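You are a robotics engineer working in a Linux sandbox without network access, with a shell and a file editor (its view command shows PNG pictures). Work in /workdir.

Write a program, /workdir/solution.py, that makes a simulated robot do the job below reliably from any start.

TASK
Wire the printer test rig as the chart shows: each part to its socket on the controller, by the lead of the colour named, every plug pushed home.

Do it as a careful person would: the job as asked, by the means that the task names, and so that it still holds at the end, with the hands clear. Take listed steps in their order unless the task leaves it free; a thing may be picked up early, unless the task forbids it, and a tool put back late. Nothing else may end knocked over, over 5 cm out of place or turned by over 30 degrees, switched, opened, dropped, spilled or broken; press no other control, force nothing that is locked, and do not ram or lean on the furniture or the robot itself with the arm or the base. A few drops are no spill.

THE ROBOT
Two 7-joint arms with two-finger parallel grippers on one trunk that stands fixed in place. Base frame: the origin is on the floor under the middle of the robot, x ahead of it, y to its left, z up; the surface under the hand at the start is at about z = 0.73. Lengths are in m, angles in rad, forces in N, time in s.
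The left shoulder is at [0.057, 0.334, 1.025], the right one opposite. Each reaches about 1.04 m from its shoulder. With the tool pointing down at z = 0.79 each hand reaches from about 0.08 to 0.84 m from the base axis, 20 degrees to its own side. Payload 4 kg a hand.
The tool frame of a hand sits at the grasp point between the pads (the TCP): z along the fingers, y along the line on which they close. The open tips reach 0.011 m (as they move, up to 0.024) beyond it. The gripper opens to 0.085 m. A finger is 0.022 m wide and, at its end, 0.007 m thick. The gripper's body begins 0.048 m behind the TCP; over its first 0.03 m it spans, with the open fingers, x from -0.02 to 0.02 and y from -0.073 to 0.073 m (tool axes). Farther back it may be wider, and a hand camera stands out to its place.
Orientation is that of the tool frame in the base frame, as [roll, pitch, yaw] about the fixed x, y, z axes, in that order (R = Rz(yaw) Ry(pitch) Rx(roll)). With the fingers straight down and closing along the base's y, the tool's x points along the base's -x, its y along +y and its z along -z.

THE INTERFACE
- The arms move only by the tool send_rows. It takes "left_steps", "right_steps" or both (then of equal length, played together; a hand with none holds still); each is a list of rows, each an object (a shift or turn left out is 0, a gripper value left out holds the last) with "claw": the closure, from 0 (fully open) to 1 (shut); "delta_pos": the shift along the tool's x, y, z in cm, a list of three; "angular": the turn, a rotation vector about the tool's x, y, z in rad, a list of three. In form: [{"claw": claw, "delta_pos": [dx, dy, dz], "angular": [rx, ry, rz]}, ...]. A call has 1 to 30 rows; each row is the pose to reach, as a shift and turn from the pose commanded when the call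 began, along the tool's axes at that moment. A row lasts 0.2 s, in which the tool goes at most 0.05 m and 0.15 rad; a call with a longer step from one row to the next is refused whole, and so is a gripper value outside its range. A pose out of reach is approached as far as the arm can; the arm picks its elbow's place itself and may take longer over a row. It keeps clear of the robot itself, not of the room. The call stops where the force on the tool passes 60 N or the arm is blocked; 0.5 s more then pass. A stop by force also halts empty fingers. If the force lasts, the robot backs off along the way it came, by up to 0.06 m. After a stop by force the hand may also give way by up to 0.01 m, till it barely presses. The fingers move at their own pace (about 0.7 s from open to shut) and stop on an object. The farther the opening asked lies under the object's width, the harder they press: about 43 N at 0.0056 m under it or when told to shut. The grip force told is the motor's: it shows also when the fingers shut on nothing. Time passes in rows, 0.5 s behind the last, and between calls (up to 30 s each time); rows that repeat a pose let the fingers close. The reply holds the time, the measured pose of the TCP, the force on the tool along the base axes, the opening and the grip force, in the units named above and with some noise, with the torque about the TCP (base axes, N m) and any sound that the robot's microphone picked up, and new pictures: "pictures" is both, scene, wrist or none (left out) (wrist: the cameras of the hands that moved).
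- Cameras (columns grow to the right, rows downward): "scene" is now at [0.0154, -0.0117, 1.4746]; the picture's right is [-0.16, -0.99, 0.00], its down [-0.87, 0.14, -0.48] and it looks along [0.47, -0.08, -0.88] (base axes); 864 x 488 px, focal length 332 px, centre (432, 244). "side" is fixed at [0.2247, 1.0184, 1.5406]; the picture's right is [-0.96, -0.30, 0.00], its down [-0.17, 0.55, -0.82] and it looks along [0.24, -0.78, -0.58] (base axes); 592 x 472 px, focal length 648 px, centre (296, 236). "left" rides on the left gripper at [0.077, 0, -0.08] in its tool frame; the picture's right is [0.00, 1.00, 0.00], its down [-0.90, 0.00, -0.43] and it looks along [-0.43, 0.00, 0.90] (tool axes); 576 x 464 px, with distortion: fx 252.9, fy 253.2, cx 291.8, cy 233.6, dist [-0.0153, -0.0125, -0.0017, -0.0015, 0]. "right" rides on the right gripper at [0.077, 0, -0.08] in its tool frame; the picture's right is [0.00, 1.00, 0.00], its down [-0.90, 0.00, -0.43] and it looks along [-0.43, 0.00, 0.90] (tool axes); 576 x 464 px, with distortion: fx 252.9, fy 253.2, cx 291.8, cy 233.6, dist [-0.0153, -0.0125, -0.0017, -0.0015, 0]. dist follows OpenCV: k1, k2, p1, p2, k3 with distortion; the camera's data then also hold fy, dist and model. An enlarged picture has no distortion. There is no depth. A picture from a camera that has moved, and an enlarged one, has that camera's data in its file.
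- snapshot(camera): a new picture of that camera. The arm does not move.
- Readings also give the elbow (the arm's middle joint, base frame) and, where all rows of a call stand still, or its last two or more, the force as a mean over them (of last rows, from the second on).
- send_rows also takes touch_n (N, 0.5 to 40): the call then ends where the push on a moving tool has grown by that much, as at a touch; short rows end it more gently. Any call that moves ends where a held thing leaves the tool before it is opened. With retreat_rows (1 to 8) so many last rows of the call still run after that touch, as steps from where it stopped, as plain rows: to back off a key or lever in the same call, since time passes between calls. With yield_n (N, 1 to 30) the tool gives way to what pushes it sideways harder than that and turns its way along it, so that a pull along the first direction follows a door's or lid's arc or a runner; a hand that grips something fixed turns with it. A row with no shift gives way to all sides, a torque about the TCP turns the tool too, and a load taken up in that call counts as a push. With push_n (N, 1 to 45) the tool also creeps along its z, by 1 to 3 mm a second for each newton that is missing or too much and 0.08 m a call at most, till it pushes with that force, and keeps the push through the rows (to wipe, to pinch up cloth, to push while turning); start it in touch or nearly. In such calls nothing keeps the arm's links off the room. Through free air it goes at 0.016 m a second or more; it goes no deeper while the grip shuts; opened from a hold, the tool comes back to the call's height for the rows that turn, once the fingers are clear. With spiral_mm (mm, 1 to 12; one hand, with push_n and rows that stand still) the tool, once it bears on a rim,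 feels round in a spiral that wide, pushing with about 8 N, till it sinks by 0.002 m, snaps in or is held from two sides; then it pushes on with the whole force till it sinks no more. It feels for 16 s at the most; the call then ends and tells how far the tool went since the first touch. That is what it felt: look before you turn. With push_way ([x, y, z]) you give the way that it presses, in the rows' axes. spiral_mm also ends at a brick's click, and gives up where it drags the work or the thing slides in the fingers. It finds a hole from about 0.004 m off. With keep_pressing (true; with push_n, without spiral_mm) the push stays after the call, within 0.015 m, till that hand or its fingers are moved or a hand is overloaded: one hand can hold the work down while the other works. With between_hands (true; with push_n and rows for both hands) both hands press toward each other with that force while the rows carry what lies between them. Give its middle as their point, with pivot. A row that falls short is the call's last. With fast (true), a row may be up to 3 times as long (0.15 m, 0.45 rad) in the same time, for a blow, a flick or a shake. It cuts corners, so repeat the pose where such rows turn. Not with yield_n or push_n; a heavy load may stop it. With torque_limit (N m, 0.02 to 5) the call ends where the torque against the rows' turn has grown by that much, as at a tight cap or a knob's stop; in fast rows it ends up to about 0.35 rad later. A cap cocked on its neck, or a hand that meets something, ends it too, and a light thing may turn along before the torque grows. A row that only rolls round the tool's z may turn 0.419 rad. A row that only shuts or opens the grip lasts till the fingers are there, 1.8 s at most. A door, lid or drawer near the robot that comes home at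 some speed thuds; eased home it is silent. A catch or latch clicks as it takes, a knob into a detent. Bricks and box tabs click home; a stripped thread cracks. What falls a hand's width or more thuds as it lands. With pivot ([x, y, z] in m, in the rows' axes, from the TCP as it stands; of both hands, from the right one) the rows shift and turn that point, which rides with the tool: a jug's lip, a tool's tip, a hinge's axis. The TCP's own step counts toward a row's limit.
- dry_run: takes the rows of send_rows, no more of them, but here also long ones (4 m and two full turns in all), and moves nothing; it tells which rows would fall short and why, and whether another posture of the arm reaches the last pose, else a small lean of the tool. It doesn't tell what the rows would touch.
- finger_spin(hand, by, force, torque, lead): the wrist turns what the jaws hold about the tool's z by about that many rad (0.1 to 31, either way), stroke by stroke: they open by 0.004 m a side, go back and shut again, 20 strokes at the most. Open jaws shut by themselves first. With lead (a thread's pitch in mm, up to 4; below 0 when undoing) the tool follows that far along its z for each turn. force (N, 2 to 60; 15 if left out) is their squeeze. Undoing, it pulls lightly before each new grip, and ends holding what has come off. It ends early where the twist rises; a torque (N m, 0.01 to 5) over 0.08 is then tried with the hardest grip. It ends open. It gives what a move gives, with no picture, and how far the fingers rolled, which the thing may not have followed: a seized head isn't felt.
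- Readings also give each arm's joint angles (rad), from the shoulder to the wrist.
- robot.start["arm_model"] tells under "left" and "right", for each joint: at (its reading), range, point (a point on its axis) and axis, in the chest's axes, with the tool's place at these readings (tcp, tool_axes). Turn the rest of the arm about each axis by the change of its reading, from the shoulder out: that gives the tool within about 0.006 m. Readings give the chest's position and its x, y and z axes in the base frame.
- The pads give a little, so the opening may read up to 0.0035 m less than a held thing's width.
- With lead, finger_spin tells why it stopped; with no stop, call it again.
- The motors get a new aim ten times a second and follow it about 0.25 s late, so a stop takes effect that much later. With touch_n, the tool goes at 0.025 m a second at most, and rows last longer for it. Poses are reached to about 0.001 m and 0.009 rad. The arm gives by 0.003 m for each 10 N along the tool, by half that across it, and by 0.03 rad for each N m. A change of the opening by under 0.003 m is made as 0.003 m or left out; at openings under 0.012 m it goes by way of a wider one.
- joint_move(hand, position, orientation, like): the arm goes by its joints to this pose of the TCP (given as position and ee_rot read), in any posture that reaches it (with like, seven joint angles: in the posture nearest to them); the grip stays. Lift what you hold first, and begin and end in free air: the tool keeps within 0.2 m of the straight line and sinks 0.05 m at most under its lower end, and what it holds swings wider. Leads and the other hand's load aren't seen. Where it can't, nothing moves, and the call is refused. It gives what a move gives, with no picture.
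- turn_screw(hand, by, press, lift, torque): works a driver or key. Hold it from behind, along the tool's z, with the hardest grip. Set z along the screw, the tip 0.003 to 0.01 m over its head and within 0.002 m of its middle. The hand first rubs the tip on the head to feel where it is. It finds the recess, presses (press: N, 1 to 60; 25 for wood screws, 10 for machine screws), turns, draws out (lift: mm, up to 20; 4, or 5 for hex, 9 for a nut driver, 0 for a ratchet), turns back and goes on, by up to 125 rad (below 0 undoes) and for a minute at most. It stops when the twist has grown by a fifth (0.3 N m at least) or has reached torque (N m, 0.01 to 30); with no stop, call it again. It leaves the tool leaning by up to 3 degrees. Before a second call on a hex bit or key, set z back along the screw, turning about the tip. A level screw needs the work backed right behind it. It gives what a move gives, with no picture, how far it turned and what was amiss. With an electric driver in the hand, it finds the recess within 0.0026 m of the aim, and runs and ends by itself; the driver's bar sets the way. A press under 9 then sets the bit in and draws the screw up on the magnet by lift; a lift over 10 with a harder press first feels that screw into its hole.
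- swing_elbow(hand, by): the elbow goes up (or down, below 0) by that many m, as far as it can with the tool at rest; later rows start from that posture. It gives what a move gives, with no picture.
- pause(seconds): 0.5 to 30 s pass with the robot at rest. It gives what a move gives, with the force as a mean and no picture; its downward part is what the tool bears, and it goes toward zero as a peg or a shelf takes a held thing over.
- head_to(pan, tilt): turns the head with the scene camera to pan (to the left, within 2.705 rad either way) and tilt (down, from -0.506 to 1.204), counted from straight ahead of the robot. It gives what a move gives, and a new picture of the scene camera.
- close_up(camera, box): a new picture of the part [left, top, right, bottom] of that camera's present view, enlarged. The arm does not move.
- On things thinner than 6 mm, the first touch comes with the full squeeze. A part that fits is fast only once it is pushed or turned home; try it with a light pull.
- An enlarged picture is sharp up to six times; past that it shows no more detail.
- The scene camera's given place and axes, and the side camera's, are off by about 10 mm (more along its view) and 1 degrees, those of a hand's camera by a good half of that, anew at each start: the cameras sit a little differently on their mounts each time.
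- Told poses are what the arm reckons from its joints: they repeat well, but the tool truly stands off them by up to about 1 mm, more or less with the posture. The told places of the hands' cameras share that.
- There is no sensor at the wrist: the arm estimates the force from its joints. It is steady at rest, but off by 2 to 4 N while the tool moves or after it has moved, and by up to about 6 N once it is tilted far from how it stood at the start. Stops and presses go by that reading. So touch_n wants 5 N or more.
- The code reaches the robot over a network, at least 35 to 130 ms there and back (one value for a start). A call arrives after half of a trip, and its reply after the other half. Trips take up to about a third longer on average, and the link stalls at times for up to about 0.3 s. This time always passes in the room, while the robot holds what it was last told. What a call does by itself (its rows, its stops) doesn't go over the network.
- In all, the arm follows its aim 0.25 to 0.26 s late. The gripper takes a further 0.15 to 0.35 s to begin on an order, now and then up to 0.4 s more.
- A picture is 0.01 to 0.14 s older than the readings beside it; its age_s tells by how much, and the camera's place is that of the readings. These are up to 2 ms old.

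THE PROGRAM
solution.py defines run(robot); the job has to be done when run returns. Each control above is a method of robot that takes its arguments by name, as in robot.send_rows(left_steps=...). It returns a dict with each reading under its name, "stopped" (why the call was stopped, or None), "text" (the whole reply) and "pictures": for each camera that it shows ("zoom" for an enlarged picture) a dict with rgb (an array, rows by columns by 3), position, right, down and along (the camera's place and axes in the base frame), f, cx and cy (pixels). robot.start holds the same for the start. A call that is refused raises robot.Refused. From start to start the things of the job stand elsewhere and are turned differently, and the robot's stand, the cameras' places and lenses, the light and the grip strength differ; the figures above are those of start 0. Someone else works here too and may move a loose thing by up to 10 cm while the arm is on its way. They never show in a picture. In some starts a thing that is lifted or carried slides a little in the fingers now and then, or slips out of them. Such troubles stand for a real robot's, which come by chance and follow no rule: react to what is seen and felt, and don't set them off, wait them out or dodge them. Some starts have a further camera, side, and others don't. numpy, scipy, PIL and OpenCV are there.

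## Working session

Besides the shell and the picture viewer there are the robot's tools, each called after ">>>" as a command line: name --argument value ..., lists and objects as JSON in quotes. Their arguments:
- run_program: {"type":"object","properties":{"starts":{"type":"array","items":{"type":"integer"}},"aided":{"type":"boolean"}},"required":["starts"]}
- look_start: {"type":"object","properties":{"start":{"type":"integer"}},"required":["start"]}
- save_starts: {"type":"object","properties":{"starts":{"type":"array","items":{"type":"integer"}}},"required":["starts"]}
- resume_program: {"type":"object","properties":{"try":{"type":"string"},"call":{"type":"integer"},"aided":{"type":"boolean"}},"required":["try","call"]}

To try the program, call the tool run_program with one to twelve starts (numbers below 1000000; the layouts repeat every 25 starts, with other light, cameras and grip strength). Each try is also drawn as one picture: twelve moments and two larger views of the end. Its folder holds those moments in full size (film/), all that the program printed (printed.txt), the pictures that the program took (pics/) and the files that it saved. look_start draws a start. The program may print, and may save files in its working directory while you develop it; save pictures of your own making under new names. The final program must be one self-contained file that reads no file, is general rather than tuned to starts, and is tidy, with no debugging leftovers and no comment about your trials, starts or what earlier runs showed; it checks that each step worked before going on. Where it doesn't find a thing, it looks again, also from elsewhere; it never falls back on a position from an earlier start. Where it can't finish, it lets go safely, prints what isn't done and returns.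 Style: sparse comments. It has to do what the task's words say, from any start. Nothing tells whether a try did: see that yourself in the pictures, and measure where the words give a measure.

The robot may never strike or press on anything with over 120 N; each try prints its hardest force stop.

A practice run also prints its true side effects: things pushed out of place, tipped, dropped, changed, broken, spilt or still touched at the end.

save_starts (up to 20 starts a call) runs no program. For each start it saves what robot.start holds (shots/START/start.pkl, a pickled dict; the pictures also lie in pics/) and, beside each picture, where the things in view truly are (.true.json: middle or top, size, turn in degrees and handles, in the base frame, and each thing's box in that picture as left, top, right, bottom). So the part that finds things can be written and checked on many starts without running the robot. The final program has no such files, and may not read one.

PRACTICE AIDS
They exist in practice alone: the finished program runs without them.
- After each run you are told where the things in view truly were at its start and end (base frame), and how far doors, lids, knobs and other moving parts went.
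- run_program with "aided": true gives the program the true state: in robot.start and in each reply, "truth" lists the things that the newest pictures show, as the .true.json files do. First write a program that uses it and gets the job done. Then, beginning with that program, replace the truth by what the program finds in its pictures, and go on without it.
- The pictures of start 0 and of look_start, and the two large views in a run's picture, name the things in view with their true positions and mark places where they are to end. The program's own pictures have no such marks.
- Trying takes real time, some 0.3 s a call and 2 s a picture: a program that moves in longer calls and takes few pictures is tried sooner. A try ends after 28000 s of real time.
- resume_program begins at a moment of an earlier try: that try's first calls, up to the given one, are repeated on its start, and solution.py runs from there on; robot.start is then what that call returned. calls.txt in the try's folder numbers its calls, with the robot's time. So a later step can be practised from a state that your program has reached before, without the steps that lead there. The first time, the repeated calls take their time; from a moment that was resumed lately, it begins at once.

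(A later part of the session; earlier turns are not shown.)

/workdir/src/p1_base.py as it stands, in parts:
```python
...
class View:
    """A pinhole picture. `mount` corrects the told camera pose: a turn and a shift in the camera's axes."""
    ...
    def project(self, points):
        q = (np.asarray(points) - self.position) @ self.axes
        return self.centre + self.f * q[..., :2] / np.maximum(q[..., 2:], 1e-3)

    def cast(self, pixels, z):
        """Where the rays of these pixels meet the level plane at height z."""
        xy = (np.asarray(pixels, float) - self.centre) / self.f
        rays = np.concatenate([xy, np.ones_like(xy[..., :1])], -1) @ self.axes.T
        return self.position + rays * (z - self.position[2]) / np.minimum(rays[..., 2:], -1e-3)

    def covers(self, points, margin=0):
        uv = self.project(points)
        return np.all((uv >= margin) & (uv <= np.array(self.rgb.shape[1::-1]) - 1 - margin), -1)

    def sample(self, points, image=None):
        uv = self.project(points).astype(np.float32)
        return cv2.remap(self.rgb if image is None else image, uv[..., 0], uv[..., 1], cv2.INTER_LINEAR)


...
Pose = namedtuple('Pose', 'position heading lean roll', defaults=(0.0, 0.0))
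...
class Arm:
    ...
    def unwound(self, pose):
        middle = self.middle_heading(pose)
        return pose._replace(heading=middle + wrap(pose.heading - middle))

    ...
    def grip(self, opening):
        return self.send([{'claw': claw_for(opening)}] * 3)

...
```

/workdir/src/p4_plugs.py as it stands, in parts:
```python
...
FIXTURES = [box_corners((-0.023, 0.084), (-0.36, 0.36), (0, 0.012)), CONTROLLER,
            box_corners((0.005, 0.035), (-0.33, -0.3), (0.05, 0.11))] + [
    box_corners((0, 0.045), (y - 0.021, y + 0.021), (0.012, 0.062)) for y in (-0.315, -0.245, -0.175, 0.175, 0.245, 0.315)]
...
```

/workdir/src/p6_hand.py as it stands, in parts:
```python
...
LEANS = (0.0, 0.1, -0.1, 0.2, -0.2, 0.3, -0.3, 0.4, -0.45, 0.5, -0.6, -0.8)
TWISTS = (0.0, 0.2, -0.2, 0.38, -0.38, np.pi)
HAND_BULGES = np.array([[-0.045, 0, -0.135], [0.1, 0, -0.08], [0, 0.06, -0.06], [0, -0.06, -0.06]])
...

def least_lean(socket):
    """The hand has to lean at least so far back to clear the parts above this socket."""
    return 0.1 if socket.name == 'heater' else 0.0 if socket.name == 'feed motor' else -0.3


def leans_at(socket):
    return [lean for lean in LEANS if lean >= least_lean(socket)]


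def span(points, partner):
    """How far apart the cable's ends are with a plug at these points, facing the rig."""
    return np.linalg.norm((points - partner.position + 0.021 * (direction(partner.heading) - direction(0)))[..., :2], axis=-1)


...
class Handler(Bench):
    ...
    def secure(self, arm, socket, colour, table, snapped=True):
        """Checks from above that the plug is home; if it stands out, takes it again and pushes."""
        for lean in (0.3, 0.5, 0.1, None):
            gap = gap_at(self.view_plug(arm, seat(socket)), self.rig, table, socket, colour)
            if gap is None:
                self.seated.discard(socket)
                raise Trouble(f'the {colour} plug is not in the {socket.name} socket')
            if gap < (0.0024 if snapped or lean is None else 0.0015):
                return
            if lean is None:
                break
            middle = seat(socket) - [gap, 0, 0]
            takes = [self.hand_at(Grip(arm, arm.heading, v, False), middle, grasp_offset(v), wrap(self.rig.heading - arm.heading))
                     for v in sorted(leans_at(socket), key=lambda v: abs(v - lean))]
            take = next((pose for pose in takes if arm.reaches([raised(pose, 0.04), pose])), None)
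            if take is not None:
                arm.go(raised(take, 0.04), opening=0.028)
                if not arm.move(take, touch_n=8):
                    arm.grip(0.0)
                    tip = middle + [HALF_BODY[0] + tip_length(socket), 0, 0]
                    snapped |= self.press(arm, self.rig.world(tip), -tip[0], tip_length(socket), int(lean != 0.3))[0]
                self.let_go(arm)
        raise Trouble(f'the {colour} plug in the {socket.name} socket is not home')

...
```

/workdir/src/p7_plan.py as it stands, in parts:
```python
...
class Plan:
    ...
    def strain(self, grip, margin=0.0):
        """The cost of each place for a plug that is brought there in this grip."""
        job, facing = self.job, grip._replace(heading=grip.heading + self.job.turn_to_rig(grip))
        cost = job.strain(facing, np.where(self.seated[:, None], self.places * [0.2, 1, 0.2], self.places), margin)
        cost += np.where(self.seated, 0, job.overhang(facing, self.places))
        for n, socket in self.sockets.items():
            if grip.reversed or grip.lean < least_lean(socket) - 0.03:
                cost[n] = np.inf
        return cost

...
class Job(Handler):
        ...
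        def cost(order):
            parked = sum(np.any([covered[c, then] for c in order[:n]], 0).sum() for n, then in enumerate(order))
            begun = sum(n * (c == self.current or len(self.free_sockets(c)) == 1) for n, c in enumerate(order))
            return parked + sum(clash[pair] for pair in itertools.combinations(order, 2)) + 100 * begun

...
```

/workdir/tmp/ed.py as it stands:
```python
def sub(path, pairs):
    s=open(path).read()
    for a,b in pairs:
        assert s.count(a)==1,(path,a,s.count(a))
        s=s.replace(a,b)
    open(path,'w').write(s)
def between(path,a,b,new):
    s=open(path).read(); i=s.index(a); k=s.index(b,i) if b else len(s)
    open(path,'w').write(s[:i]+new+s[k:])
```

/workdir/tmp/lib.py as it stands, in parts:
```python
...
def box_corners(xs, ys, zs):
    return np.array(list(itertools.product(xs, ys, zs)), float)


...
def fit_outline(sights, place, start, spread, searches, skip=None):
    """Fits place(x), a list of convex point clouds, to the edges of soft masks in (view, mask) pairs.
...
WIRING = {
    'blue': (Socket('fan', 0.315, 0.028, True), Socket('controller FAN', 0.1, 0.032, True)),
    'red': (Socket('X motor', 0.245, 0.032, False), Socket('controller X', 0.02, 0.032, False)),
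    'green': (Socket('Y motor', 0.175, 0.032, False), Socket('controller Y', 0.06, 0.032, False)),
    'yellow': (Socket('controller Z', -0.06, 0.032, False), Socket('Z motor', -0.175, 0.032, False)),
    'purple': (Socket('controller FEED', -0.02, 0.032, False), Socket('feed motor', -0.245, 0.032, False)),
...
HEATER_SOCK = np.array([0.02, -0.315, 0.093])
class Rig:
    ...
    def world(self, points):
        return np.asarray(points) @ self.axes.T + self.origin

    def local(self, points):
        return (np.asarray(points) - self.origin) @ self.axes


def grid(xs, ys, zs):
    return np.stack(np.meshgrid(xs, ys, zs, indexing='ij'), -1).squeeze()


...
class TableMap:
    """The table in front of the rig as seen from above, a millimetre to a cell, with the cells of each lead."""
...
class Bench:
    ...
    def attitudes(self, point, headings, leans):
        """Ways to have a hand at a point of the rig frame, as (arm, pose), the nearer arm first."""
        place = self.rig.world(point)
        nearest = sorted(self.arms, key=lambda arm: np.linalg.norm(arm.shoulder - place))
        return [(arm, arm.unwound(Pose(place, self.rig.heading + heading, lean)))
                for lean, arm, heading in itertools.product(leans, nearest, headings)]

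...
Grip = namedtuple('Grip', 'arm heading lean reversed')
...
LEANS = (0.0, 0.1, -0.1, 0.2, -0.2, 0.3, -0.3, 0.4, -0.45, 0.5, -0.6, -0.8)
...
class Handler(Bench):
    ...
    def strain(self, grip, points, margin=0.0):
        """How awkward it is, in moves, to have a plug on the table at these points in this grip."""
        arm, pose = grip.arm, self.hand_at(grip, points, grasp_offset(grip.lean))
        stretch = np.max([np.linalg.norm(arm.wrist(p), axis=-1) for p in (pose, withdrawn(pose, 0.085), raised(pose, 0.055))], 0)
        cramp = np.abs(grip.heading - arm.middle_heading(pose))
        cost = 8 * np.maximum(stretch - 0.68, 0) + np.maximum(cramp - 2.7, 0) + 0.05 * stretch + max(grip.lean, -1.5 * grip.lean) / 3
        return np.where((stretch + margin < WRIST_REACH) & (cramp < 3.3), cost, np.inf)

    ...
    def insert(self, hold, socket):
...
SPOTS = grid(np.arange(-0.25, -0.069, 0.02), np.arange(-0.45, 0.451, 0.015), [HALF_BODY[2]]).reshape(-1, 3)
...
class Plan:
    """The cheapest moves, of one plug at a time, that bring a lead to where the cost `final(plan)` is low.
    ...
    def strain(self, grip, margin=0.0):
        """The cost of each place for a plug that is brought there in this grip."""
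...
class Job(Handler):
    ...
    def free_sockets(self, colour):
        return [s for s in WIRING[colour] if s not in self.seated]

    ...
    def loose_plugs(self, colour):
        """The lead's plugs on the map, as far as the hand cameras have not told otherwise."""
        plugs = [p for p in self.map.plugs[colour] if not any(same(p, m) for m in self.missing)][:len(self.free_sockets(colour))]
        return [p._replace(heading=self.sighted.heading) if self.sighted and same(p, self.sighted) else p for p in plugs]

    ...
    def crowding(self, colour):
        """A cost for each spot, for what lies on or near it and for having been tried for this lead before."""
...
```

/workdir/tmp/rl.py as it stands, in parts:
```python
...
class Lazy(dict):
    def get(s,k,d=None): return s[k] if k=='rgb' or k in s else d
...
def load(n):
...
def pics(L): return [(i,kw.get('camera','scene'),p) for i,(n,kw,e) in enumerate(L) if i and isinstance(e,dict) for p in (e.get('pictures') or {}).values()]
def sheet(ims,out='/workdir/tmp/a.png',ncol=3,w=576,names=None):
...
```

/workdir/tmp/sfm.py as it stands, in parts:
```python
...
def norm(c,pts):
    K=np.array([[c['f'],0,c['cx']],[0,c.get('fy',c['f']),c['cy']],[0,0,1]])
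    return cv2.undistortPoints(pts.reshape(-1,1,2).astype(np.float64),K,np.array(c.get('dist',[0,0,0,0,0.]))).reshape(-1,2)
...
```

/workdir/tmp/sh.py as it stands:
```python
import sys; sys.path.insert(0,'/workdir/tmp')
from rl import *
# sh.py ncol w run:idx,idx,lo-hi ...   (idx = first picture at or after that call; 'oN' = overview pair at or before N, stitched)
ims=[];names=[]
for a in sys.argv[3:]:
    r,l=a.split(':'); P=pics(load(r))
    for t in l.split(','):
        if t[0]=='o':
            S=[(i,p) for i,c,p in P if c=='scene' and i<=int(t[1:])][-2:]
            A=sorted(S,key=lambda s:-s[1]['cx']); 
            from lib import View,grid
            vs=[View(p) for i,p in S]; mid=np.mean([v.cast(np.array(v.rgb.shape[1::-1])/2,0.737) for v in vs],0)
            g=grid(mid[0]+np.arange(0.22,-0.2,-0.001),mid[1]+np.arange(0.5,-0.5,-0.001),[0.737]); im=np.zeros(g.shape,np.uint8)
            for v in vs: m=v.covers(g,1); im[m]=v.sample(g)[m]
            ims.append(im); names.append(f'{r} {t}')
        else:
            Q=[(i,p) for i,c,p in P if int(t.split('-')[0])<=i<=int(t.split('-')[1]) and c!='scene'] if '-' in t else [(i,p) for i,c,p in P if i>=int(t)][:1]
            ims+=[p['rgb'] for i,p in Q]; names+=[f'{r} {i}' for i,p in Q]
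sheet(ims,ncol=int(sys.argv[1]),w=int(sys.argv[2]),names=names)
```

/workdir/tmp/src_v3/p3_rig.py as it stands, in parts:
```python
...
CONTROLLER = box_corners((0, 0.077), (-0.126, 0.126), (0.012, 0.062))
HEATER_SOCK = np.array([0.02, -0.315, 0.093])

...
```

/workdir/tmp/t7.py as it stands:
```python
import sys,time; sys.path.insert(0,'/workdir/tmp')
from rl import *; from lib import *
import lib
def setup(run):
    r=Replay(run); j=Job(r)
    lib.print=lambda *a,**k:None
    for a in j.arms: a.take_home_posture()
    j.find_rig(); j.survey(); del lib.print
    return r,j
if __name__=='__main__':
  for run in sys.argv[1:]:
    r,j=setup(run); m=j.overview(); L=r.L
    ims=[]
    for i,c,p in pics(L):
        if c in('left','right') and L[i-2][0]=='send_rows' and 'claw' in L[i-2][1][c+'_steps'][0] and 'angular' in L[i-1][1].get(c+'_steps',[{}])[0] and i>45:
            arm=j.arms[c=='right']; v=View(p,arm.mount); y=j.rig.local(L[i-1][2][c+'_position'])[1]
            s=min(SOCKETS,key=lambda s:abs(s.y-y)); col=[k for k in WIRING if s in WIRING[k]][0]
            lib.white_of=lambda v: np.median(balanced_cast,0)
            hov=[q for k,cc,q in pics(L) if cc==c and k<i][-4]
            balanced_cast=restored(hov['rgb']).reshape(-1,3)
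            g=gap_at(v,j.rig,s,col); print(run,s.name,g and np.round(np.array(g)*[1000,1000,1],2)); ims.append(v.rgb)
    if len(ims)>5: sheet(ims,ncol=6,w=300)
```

```bash
cd /workdir && cat > tmp/t17.py <<'E'
import sys; sys.path.insert(0,'/workdir/tmp')
from t7 import *
def state(run,call,seated):
    r,j=setup(run); S=[(i,p) for i,c,p in pics(r.L) if c=='scene' and i<=call][-2:]
    j.seated={s for c in seated for s in WIRING[c]}
    j.map=TableMap([View(p) for i,p in S],j.rig_as_seen,(-0.38,0),(-0.58,0.58),j.seated)
    j.loose={c:j.loose_plugs(c) for c in WIRING if j.free_sockets(c)}
    return j
def rollout(plan):
    at=list(plan.at); j=plan.job
    grips=[Grip(arm,pose.heading,pose.lean,False) for arm,pose in j.attitudes(np.array([-0.1,0,0]),[0.0],LEANS)]
    for k in range(14):
        if plan.seated[at].all(): break
        best=None
        for end in (0,1):
            to_go=plan.to_go.T if end else plan.to_go
            if plan.seated[at[end]]: continue
            for g in grips:
                take=plan.strain(g,0.018)[at[end]]
                tot=1+take+plan.strain(g)+(plan.steps[end]+to_go)[:,at[1-end]]
                n=tot.argmin()
                if best is None or tot[n]<best[0]: best=(tot[n],end,n,g,take,plan.strain(g)[n],plan.steps[end][n,at[1-end]])
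        t,end,n,g,take,put,st=best; at[end]=n
        print(f'  {t:.2f} end{end} {g.arm.side} {g.lean} -> {plan.places[n].round(3)} take {take:.2f} put {put:.2f} step {st:.2f}')
if __name__=='__main__':
    j=state('18_1',503,['red','green','blue','purple','yellow'])
    plan=Plan(j,'orange',lambda plan: np.where(np.outer(plan.seated, plan.seated), 0, np.inf)); rollout(plan)
    c=j.crowding('orange').reshape(10,61)
    np.set_printoptions(linewidth=250,precision=1,suppress=True)
    print(SPOTS[:36,1].round(3)[6:]*100); print(c[::-1,6:36])
    for lean in (0.1,0,-0.1):
        g=Grip(j.arms[0],j.arms[0].unwound(Pose(j.rig.world([-0.1,0,0]),j.rig.heading,lean)).heading,lean,False)
        print(lean, [float(SPOTS[:,0].reshape(10,61)[np.isfinite(plan.strain(g,0.018)[4:].reshape(10,61)[:,k]),k].min(initial=0).round(2)) for k in range(6,36,3)])
E
python3 tmp/t17.py
```

```text
  13.87 end1 right -0.45 -> [-0.19   0.075  0.007] take 0.26 put 0.26 step 0.23
  12.12 end0 right -0.45 -> [-0.23   0.135  0.007] take 0.25 put 0.36 step 0.00
  10.51 end1 left -0.6 -> [-0.21  -0.105  0.007] take 0.35 put 0.33 step 0.00
  8.82 end0 right -0.8 -> [-0.21  -0.045  0.007] take 0.43 put 0.43 step 0.00
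  6.96 end1 left -0.45 -> [-0.15  -0.285  0.007] take 0.26 put 0.25 step 0.00
  5.45 end0 left -0.45 -> [-0.19  -0.225  0.007] take 0.30 put 0.26 step 0.00
  3.90 end1 left -0.1 -> [-0.07  -0.42   0.007] take 0.11 put 0.08 step 0.15
  2.56 end1 left 0.1 -> [-0.013 -0.315  0.028] take 0.14 put 0.06 step 0.00
  1.36 end0 left -0.3 -> [-0.013 -0.1    0.032] take 0.18 put 0.18 step 0.00
[-36.  -34.5 -33.  -31.5 -30.  -28.5 -27.  -25.5 -24.  -22.5 -21.  -19.5 -18.  -16.5 -15.  -13.5 -12.  -10.5  -9.   -7.5  -6.   -4.5  -3.   -1.5   0.    1.5   3.    4.5   6.    7.5]
[[ 2.2  2.2  2.2  2.2  2.2  2.7 10.6 10.6 10.6 10.6 10.6 10.6 10.6 10.6 10.6 10.6 10.6 10.6 10.6 10.6 10.6 10.6 10.6 10.6 10.6 10.6 10.6 10.6 10.6 10.6]
 [ 2.2  2.2  2.2  2.2  0.2  0.6 10.6 10.6 10.6 10.6 10.6 10.6 10.6 10.6 10.6  8.6  8.6 10.6 10.6 10.6 10.6 10.6 10.6 10.6 10.6 10.6 10.6 10.6 10.6 10.6]
 [ 2.2  2.2  2.2  0.2  0.   0.6 10.6 10.6 10.6 10.6 10.6 10.6 10.6 10.6 10.6 10.6 10.6 10.6 10.6 10.6 10.6 10.6 10.6 10.6  0.6 10.6 10.6 10.6 10.6 10.6]
 [ 0.   0.   0.   0.   0.   0.   0.6 10.6 10.6 10.6 10.6 10.6 10.6 10.6 10.6 10.6 10.6 10.6 10.6 10.6 10.6 10.6 10.6  0.6  0.5  0.6  0.6 10.6 10.6 10.6]
 [ 0.   0.   0.   0.   0.   0.   0.   0.5  0.6  0.6 10.6 10.6 10.6 10.6 10.6 10.6 10.6 10.6 10.6 10.6 10.6 10.6  0.5  0.   0.   0.   0.   0.5  0.6 10.6]
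 [ 0.   0.   0.   0.   0.   0.   0.   0.   0.   0.   0.   0.6 10.6 10.6 10.6 10.6 10.6 10.6 10.6 10.6 10.6  0.6  0.   0.   0.   0.   0.   0.   0.5 10.6]
 [ 0.   0.   0.   0.   0.   0.   0.   0.   0.   0.   0.   0.   0.5  0.6  0.6  0.6  0.6  0.6  0.6  0.6  0.6  0.   0.   0.   0.   0.   0.   0.   0.   0. ]
 [ 0.   0.   0.   0.   0.   0.   0.   0.   0.   0.   0.   0.   0.   0.   0.   0.   0.   0.   0.   0.   0.   0.   0.   0.   0.   0.   0.   0.   0.   0. ]
 [ 0.   0.   0.   0.   0.   0.   0.   0.   0.   0.   0.   0.   0.   0.   0.   0.   0.   0.   0.   0.   0.   0.   0.   0.   0.   0.   0.   0.   0.   0. ]
 [ 0.   0.   0.   0.   0.   0.   0.   0.   0.   0.   0.   0.   0.   0.   0.   0.   0.   0.   0.   0.   0.   0.   0.   0.   0.   0.   0.   0.   0.   0. ]]
0.1 [-0.07, -0.07, -0.07, -0.07, -0.07, 0.0, 0.0, 0.0, 0.0, 0.0]
0 [-0.11, -0.11, -0.11, -0.11, -0.11, -0.09, -0.09, -0.07, 0.0, 0.0]
-0.1 [-0.15, -0.15, -0.15, -0.15, -0.15, -0.13, -0.13, -0.11, -0.09, -0.07]
```

```bash
cd /workdir && python3 tmp/sh.py 3 576 18_6:19-22,34-38 18_2:19-22,34-38
```

```text
(no output)
```

View /workdir/tmp/a.png

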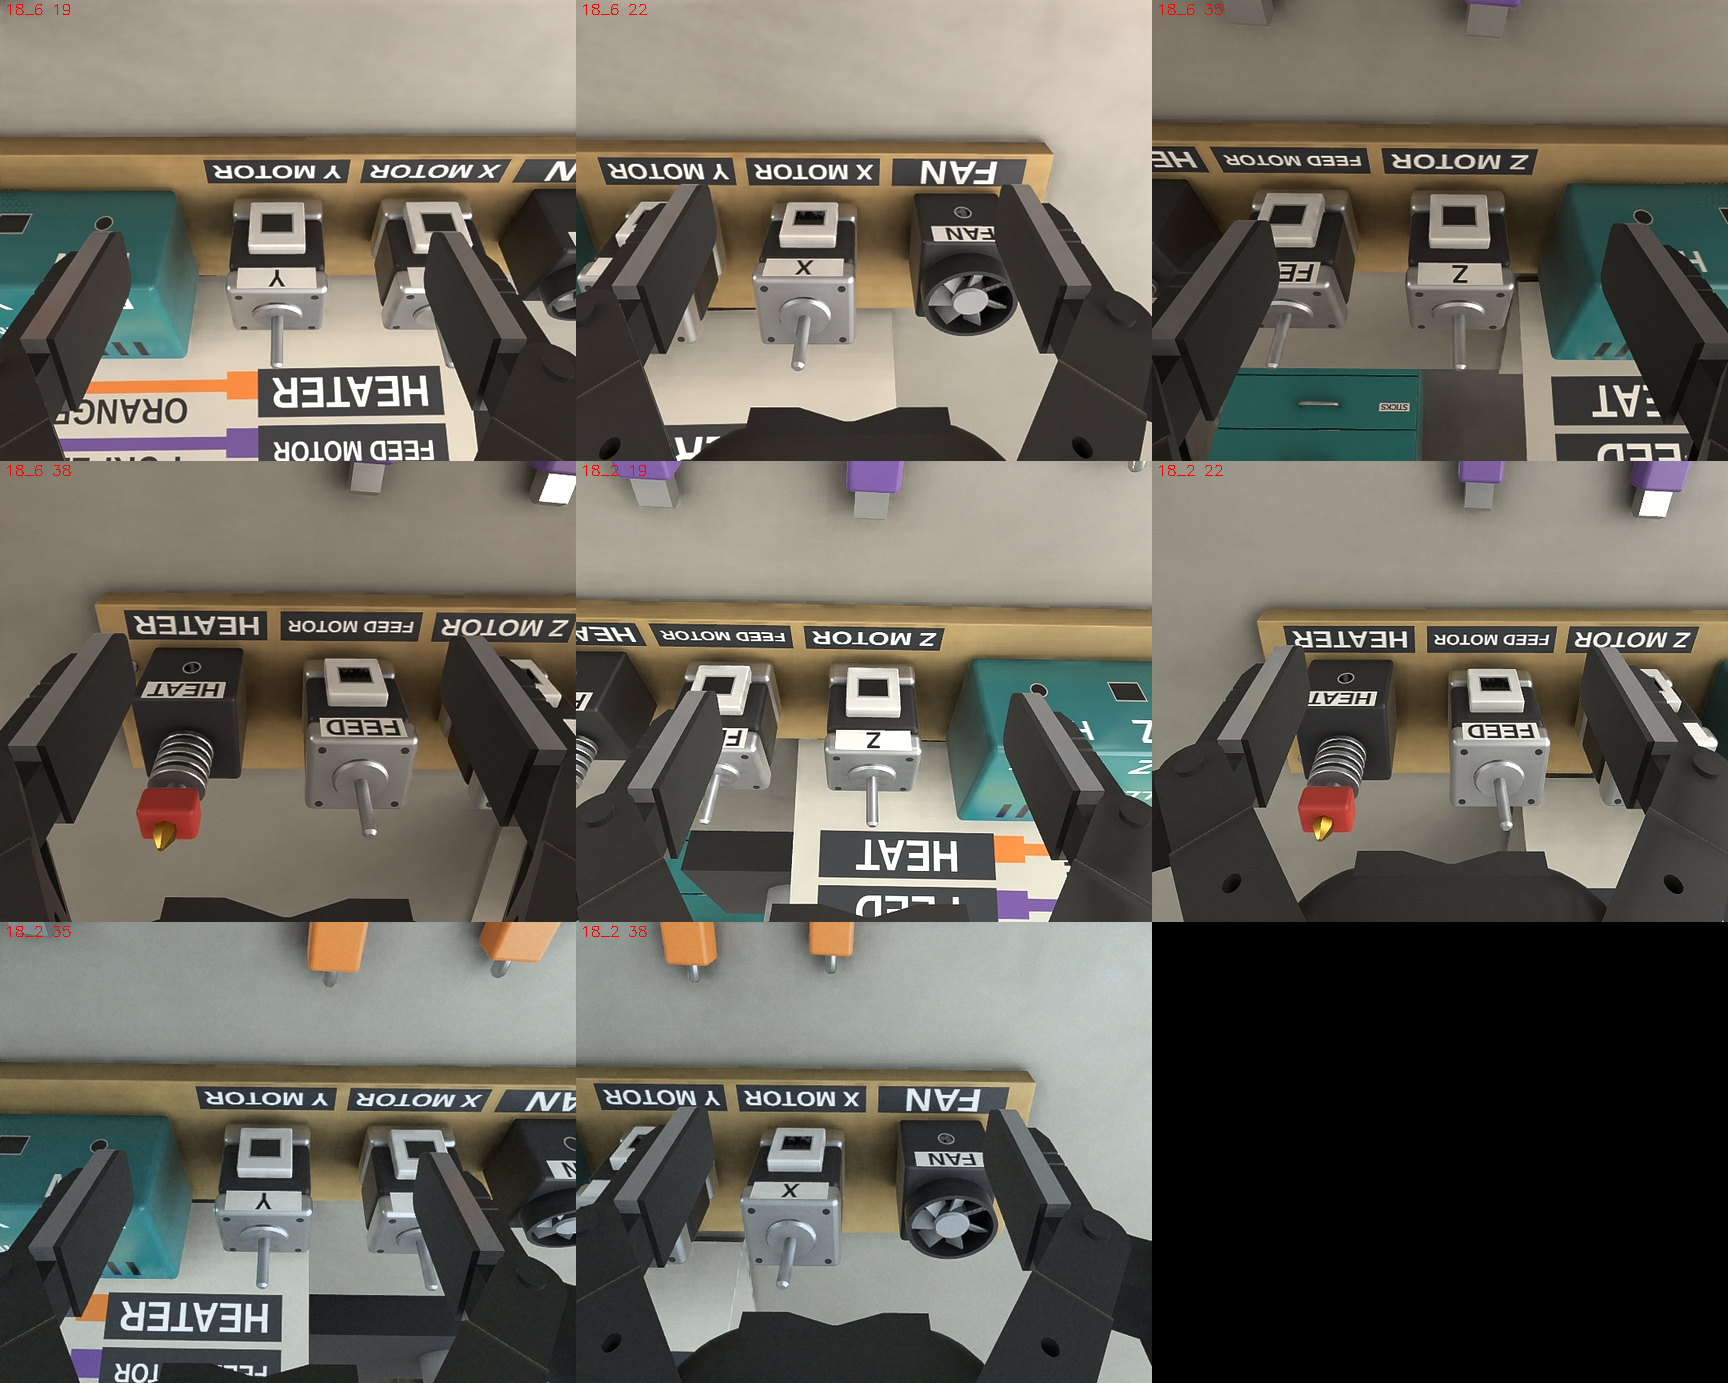

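```bash
cd /workdir && cat > tmp/t18.py <<'E'
import sys; sys.path.insert(0,'/workdir/tmp')
from t7 import *
sights=[];ims=[]
for run in ['18_6','18_2','18_1','17_8','18_10']:
    r,j=setup(run)
    for i,c,p in pics(r.L):
        if c=='scene' or (i>45 and i<560): continue
        v=View(p,j.arms[c=='right'].mount)
        pts=j.rig.world(HEATER_SOCK+box_corners(*[(-0.012,0.012)]*3))
        if not v.covers(pts).all() or ((pts-v.position)@v.axes[:,2]).min()<0.03: continue
        rr,g,b=cv2.GaussianBlur(v.rgb.astype(np.float32),(0,0),0.8).transpose(2,0,1)
        m=np.clip((rr-np.maximum(g,b))/(rr+10)/0.7,0,1)*((g-b)<0.2*rr)
        if v.sample(j.rig.world(HEATER_SOCK+grid(np.linspace(-.004,.004,5),np.linspace(-.004,.004,5),[0])),m).mean()<0.4: continue
        v.position=j.rig.local(v.position); v.axes=j.rig.axes.T@v.axes
        sights.append((v,m.astype(np.float32))); print(run,i,v.position.round(3))
place=lambda x:[box_corners(x[0:2],x[2:4],x[4:6])]
x,s=fit_outline(sights,place,[0.013,0.027,-0.323,-0.307,0.088,0.098],[0.02]*6,[0.008,0.006,0.004,0.003,0.002,0.002])
print(x.round(4),s)
for v,m in sights:
    im=v.rgb.copy(); cv2.polylines(im,[cv2.convexHull(v.project(place(x)[0]).astype(np.int32))],True,(0,255,0),1)
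    for z in (0.1,0.105,0.11): cv2.circle(im,tuple(v.project([x[:2].mean(),-0.315,z]).astype(int).tolist()),2,(0,0,255),-1)
    u,w=v.project(place(x)[0].mean(0)).astype(int); ims.append(np.pad(im,((100,100),(100,100),(0,0)))[w:w+200,u:u+200])
sheet(ims,ncol=6,w=200)
E
python3 tmp/t18.py
```

```text
Traceback (most recent call last):
  File "/workdir/tmp/t18.py", line 17, in <module>
    x,s=fit_outline(sights,place,[0.013,0.027,-0.323,-0.307,0.088,0.098],[0.02]*6,[0.008,0.006,0.004,0.003,0.002,0.002])
        ~~~~~~~~~~~^^^^^^^^^^^^^^^^^^^^^^^^^^^^^^^^^^^^^^^^^^^^^^^^^^^^^^^^^^^^^^^^^^^^^^^^^^^^^^^^^^^^^^^^^^^^^^^^^^^^^
  File "/workdir/tmp/lib.py", line 281, in fit_outline
    rows, gaps, weights = np.vstack(rows), np.concatenate(gaps), np.concatenate(weights)
                          ~~~~~~~~~^^^^^^
ValueError: need at least one array to concatenate
```

View /workdir/tmp/a.png

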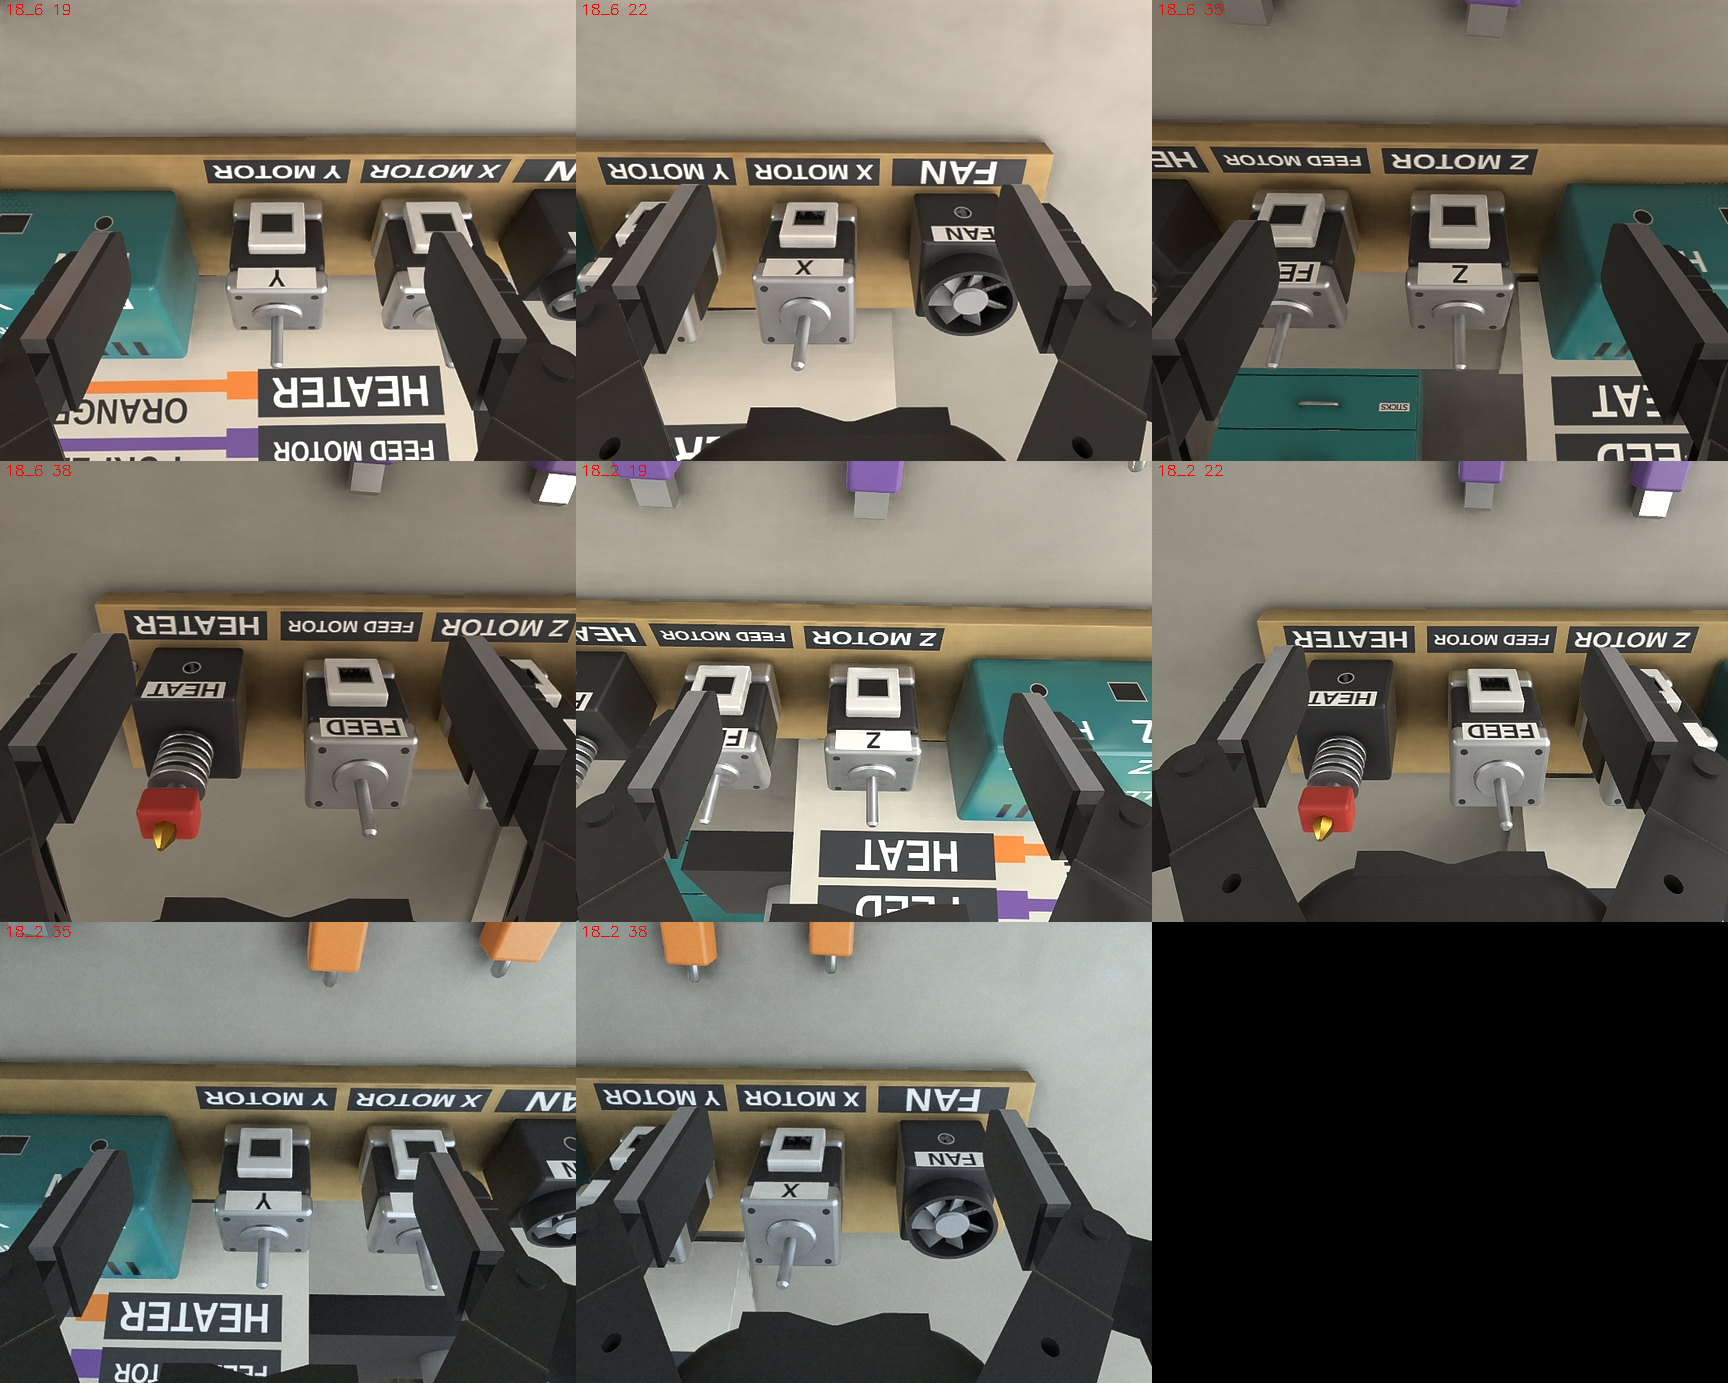

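```bash
cd /workdir && cat > tmp/t18.py <<'E'
import sys; sys.path.insert(0,'/workdir/tmp')
from t7 import *
for run,i,px in (('18_6',38,[(162,389),(169,348),(168,377),(168,328),(183,269)]),('18_2',22,[(168,378),(173,345),(175,370),(174,327),(187,277)])):
    r,j=setup(run); c,p=[(c,p) for k,c,p in pics(r.L) if k==i][0]
    v=View(p,j.arms[c=='right'].mount); eye=j.rig.local(v.position)
    for q in px:
        d=j.rig.local(v.cast(q,0.73))-eye; print(run,q,(eye+d*(-0.315-eye[1])/d[1]).round(4))
E
python3 tmp/t18.py; python3 - <<'E'
import json,glob
d=json.load(open(glob.glob('/workdir/shots/0/pics/*scene*.true.json')[0]))
for t in (d if isinstance(d,list) else d.get('things',d)): 
    if 'lead' not in str(t): print(str(t)[:260])
E
```

```text
18_6 (162, 389) [ 0.0296 -0.315   0.0855]
18_6 (169, 348) [ 0.0248 -0.315   0.0746]
18_6 (168, 377) [ 0.0331 -0.315   0.0796]
18_6 (168, 328) [ 0.0171 -0.315   0.0724]
18_6 (183, 269) [ 0.0143 -0.315   0.049 ]
18_2 (168, 378) [ 0.0279 -0.315   0.0861]
18_2 (173, 345) [ 0.023  -0.315   0.0765]
18_2 (175, 370) [ 0.0348 -0.315   0.0788]
18_2 (174, 327) [ 0.0179 -0.315   0.0726]
18_2 (187, 277) [ 0.0166 -0.315   0.0491]
```

```bash
cd /workdir && cat > tmp/t18.py <<'E'
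import sys; sys.path.insert(0,'/workdir/tmp')
from t7 import *
ims=[]
for run in ('18_6','18_2'):
    r,j=setup(run)
    for i,c,p in pics(r.L):
        if i>42: break
        rig=j.rig_as_seen if c=='scene' else j.rig
        v=View(p) if c=='scene' else View(p,j.arms[c=='right'].mount)
        tip=rig.world([0.028,-0.315,0.086])
        if not v.covers(tip,5) or (tip-v.position)@v.axes[:,2]<0.03 or i<7: continue
        k=0.22*np.linalg.norm(tip-v.position)/v.f*5000; im=cv2.resize(v.rgb,None,fx=k,fy=k,interpolation=cv2.INTER_CUBIC)
        for q,col in (([0.028,-0.315,0.086],(0,255,0)),([0.02,-0.315,0.093],(0,0,255)),([0.028,-0.245,0.084],(0,255,0))):
            cv2.circle(im,tuple(((v.project(rig.world(q))+.5)*k).astype(int).tolist()),3,col,-1)
        u,w=(v.project(rig.world([0.028,-0.29,0.075]))*k).astype(int); ims.append(np.pad(im,((100,100),(100,100),(0,0)))[max(w,0):w+200,max(u,0):u+200])
sheet(ims,ncol=5,w=300)
E
python3 tmp/t18.py
```

```text
(no output)
```

View /workdir/tmp/a.png

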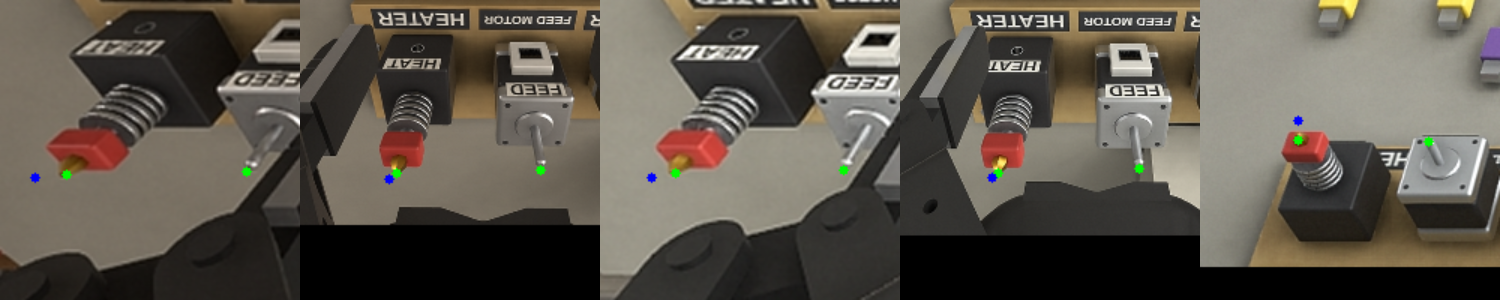

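```bash
cd /workdir && cat > tmp/x.py <<'E'
import sys; sys.path.insert(0,'tmp')
from ed import *
sub('src/p3_rig.py',[('np.array([0.02, -0.315, 0.093])','np.array([0.027, -0.315, 0.077])')])
sub('src/p4_plugs.py',[('box_corners((0.005, 0.035), (-0.33, -0.3), (0.05, 0.11))','box_corners((0.012, 0.042), (-0.33, -0.3), (0.05, 0.09))')])
between('src/p6_hand.py','def least_lean','def span(','')
sub('src/p6_hand.py',[('''TWISTS =''','''SOCKET_LEANS = [lean for lean in LEANS if lean >= -0.3]
TWISTS ='''),('sorted(leans_at(socket)','sorted(SOCKET_LEANS')])
sub('src/p7_plan.py',[('''        for n, socket in self.sockets.items():
            if grip.reversed or grip.lean < least_lean(socket) - 0.03:
                cost[n] = np.inf
''','''        if grip.reversed or grip.lean < min(SOCKET_LEANS) - 0.03:
            cost[self.seated] = np.inf
'''),('leans_at(socket)','SOCKET_LEANS')])
E
python3 tmp/x.py && tmp/build.sh && ls tmp/*.py && (timeout 550 python3 tmp/t11.py 1 2 3 9 10 > tmp/o1.txt 2>&1; cat tmp/o1.txt); cat tmp/t1.py | head -40
```

```text
tmp/base.py
tmp/col.py
tmp/e1.py
tmp/e2.py
tmp/ed.py
tmp/geo.py
tmp/lg.py
tmp/lib.py
tmp/mont.py
tmp/pr.py
tmp/rect.py
tmp/rect2.py
tmp/rect3.py
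tmp/rect4.py
tmp/rl.py
tmp/sfm.py
tmp/sh.py
tmp/sheet.py
tmp/t1.py
tmp/t10.py
tmp/t11.py
tmp/t12.py
tmp/t13.py
tmp/t14.py
tmp/t15.py
tmp/t16.py
tmp/t17.py
tmp/t18.py
tmp/t2.py
tmp/t3.py
tmp/t4.py
tmp/t6.py
tmp/t7.py
tmp/t8.py
tmp/t9.py
tmp/x.py
1 -3.2 19 9s oR-0.2>(190,195) oR-0.2>(210,270) rR-0.2>cX rR-0.2>Xm gR-0.1>Ym gR0>cY bL-0.1>cFAN bL-0.1>(90,-30) bR-0.3>fan pL0>feedm pL0>cFEED yL-0.2>cZ yL-0.1>Zm oR-0.45>(170,30) oR-0.3>(210,210) oL-0.45>(150,-30) oR-0.3>(130,30) oL-0.3>cHEAT oL-0.3>heater
2 -3.1 17 9s oR-0.2>(190,180) oR-0.2>(190,240) rL-0.1>cX rR-0.1>Xm gR0>Ym gR0>cY bL-0.1>cFAN bL0>(90,-30) bR-0.3>fan pL0>feedm pL0>cFEED yL0>Zm yL0>cZ oR-0.45>(130,0) oR-0.45>(190,60) oL-0.1>cHEAT oL-0.3>heater
3 3.1 17 9s oR-0.1>(170,285) oR-0.2>(190,225) rL-0.2>cX rR0>Xm bL-0.1>cFAN bL-0.1>(90,-30) bR-0.3>fan pL-0.2>feedm pL-0.2>cFEED yL0>Zm yL0>cZ oR-0.45>(170,45) oR-0.2>(150,105) oL-0.3>cHEAT oL-0.3>heater gR0>Ym gR0>cY
9 -3.1 17 9s oR-0.45>(210,150) oR-0.3>(190,210) rL-0.3>cX rR-0.2>Xm gR-0.2>Ym gR-0.1>cY bL-0.1>cFAN bL-0.1>(90,-30) bR-0.3>fan pL0>feedm pL0>cFEED yL0>Zm yL0>cZ oR-0.45>(150,-30) oR-0.3>(130,30) oL-0.3>cHEAT oL-0.3>heater
10 -3.1 21 11s oR0>(70,420) oR-0.1>(90,360) rR-0.2>Xm rL-0.3>cX gR-0.2>Ym gR-0.3>cY bL-0.1>cFAN bL-0.2>(90,-15) bR-0.3>fan pL0>feedm pL0>cFEED yL-0.2>Zm yL-0.1>cZ oR-0.2>(150,315) oR-0.2>(150,375) oR-0.45>(210,135) oR-0.45>(210,195) oR-0.6>(150,-45) oR-0.45>(130,15) oL-0.3>cHEAT oL-0.3>heater
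import sys; sys.path.insert(0,'/workdir/tmp')
from rl import *; from lib import *
ims=[]
for s in range(12):
    P=pics(load(f'7_{s}')); v=View(P[1][2]); rig=spot_rig(v)
    r2,share=fit_controller(v,rig,0.02)
    print(s,rig.origin.round(3),round(rig.heading,3),round(share,2),r2.origin.round(3))
    im=v.rgb.copy()
    for p in v.project(rig.world(np.vstack([CONTROLLER,[HEATER_SOCK],[[0,k.y,k.z] for k in SOCKETS]]))): cv2.circle(im,tuple(np.round(p).astype(int)),2,(255,0,255),-1)
    c=v.project(rig.world([0.04,0,0.04])).astype(int); im=np.pad(im,((100,100),(300,300),(0,0)))[c[1]+30:c[1]+170,c[0]:c[0]+600]
    ims.append(im)
sheet(ims,ncol=3,w=600,names=list(range(12)))
```

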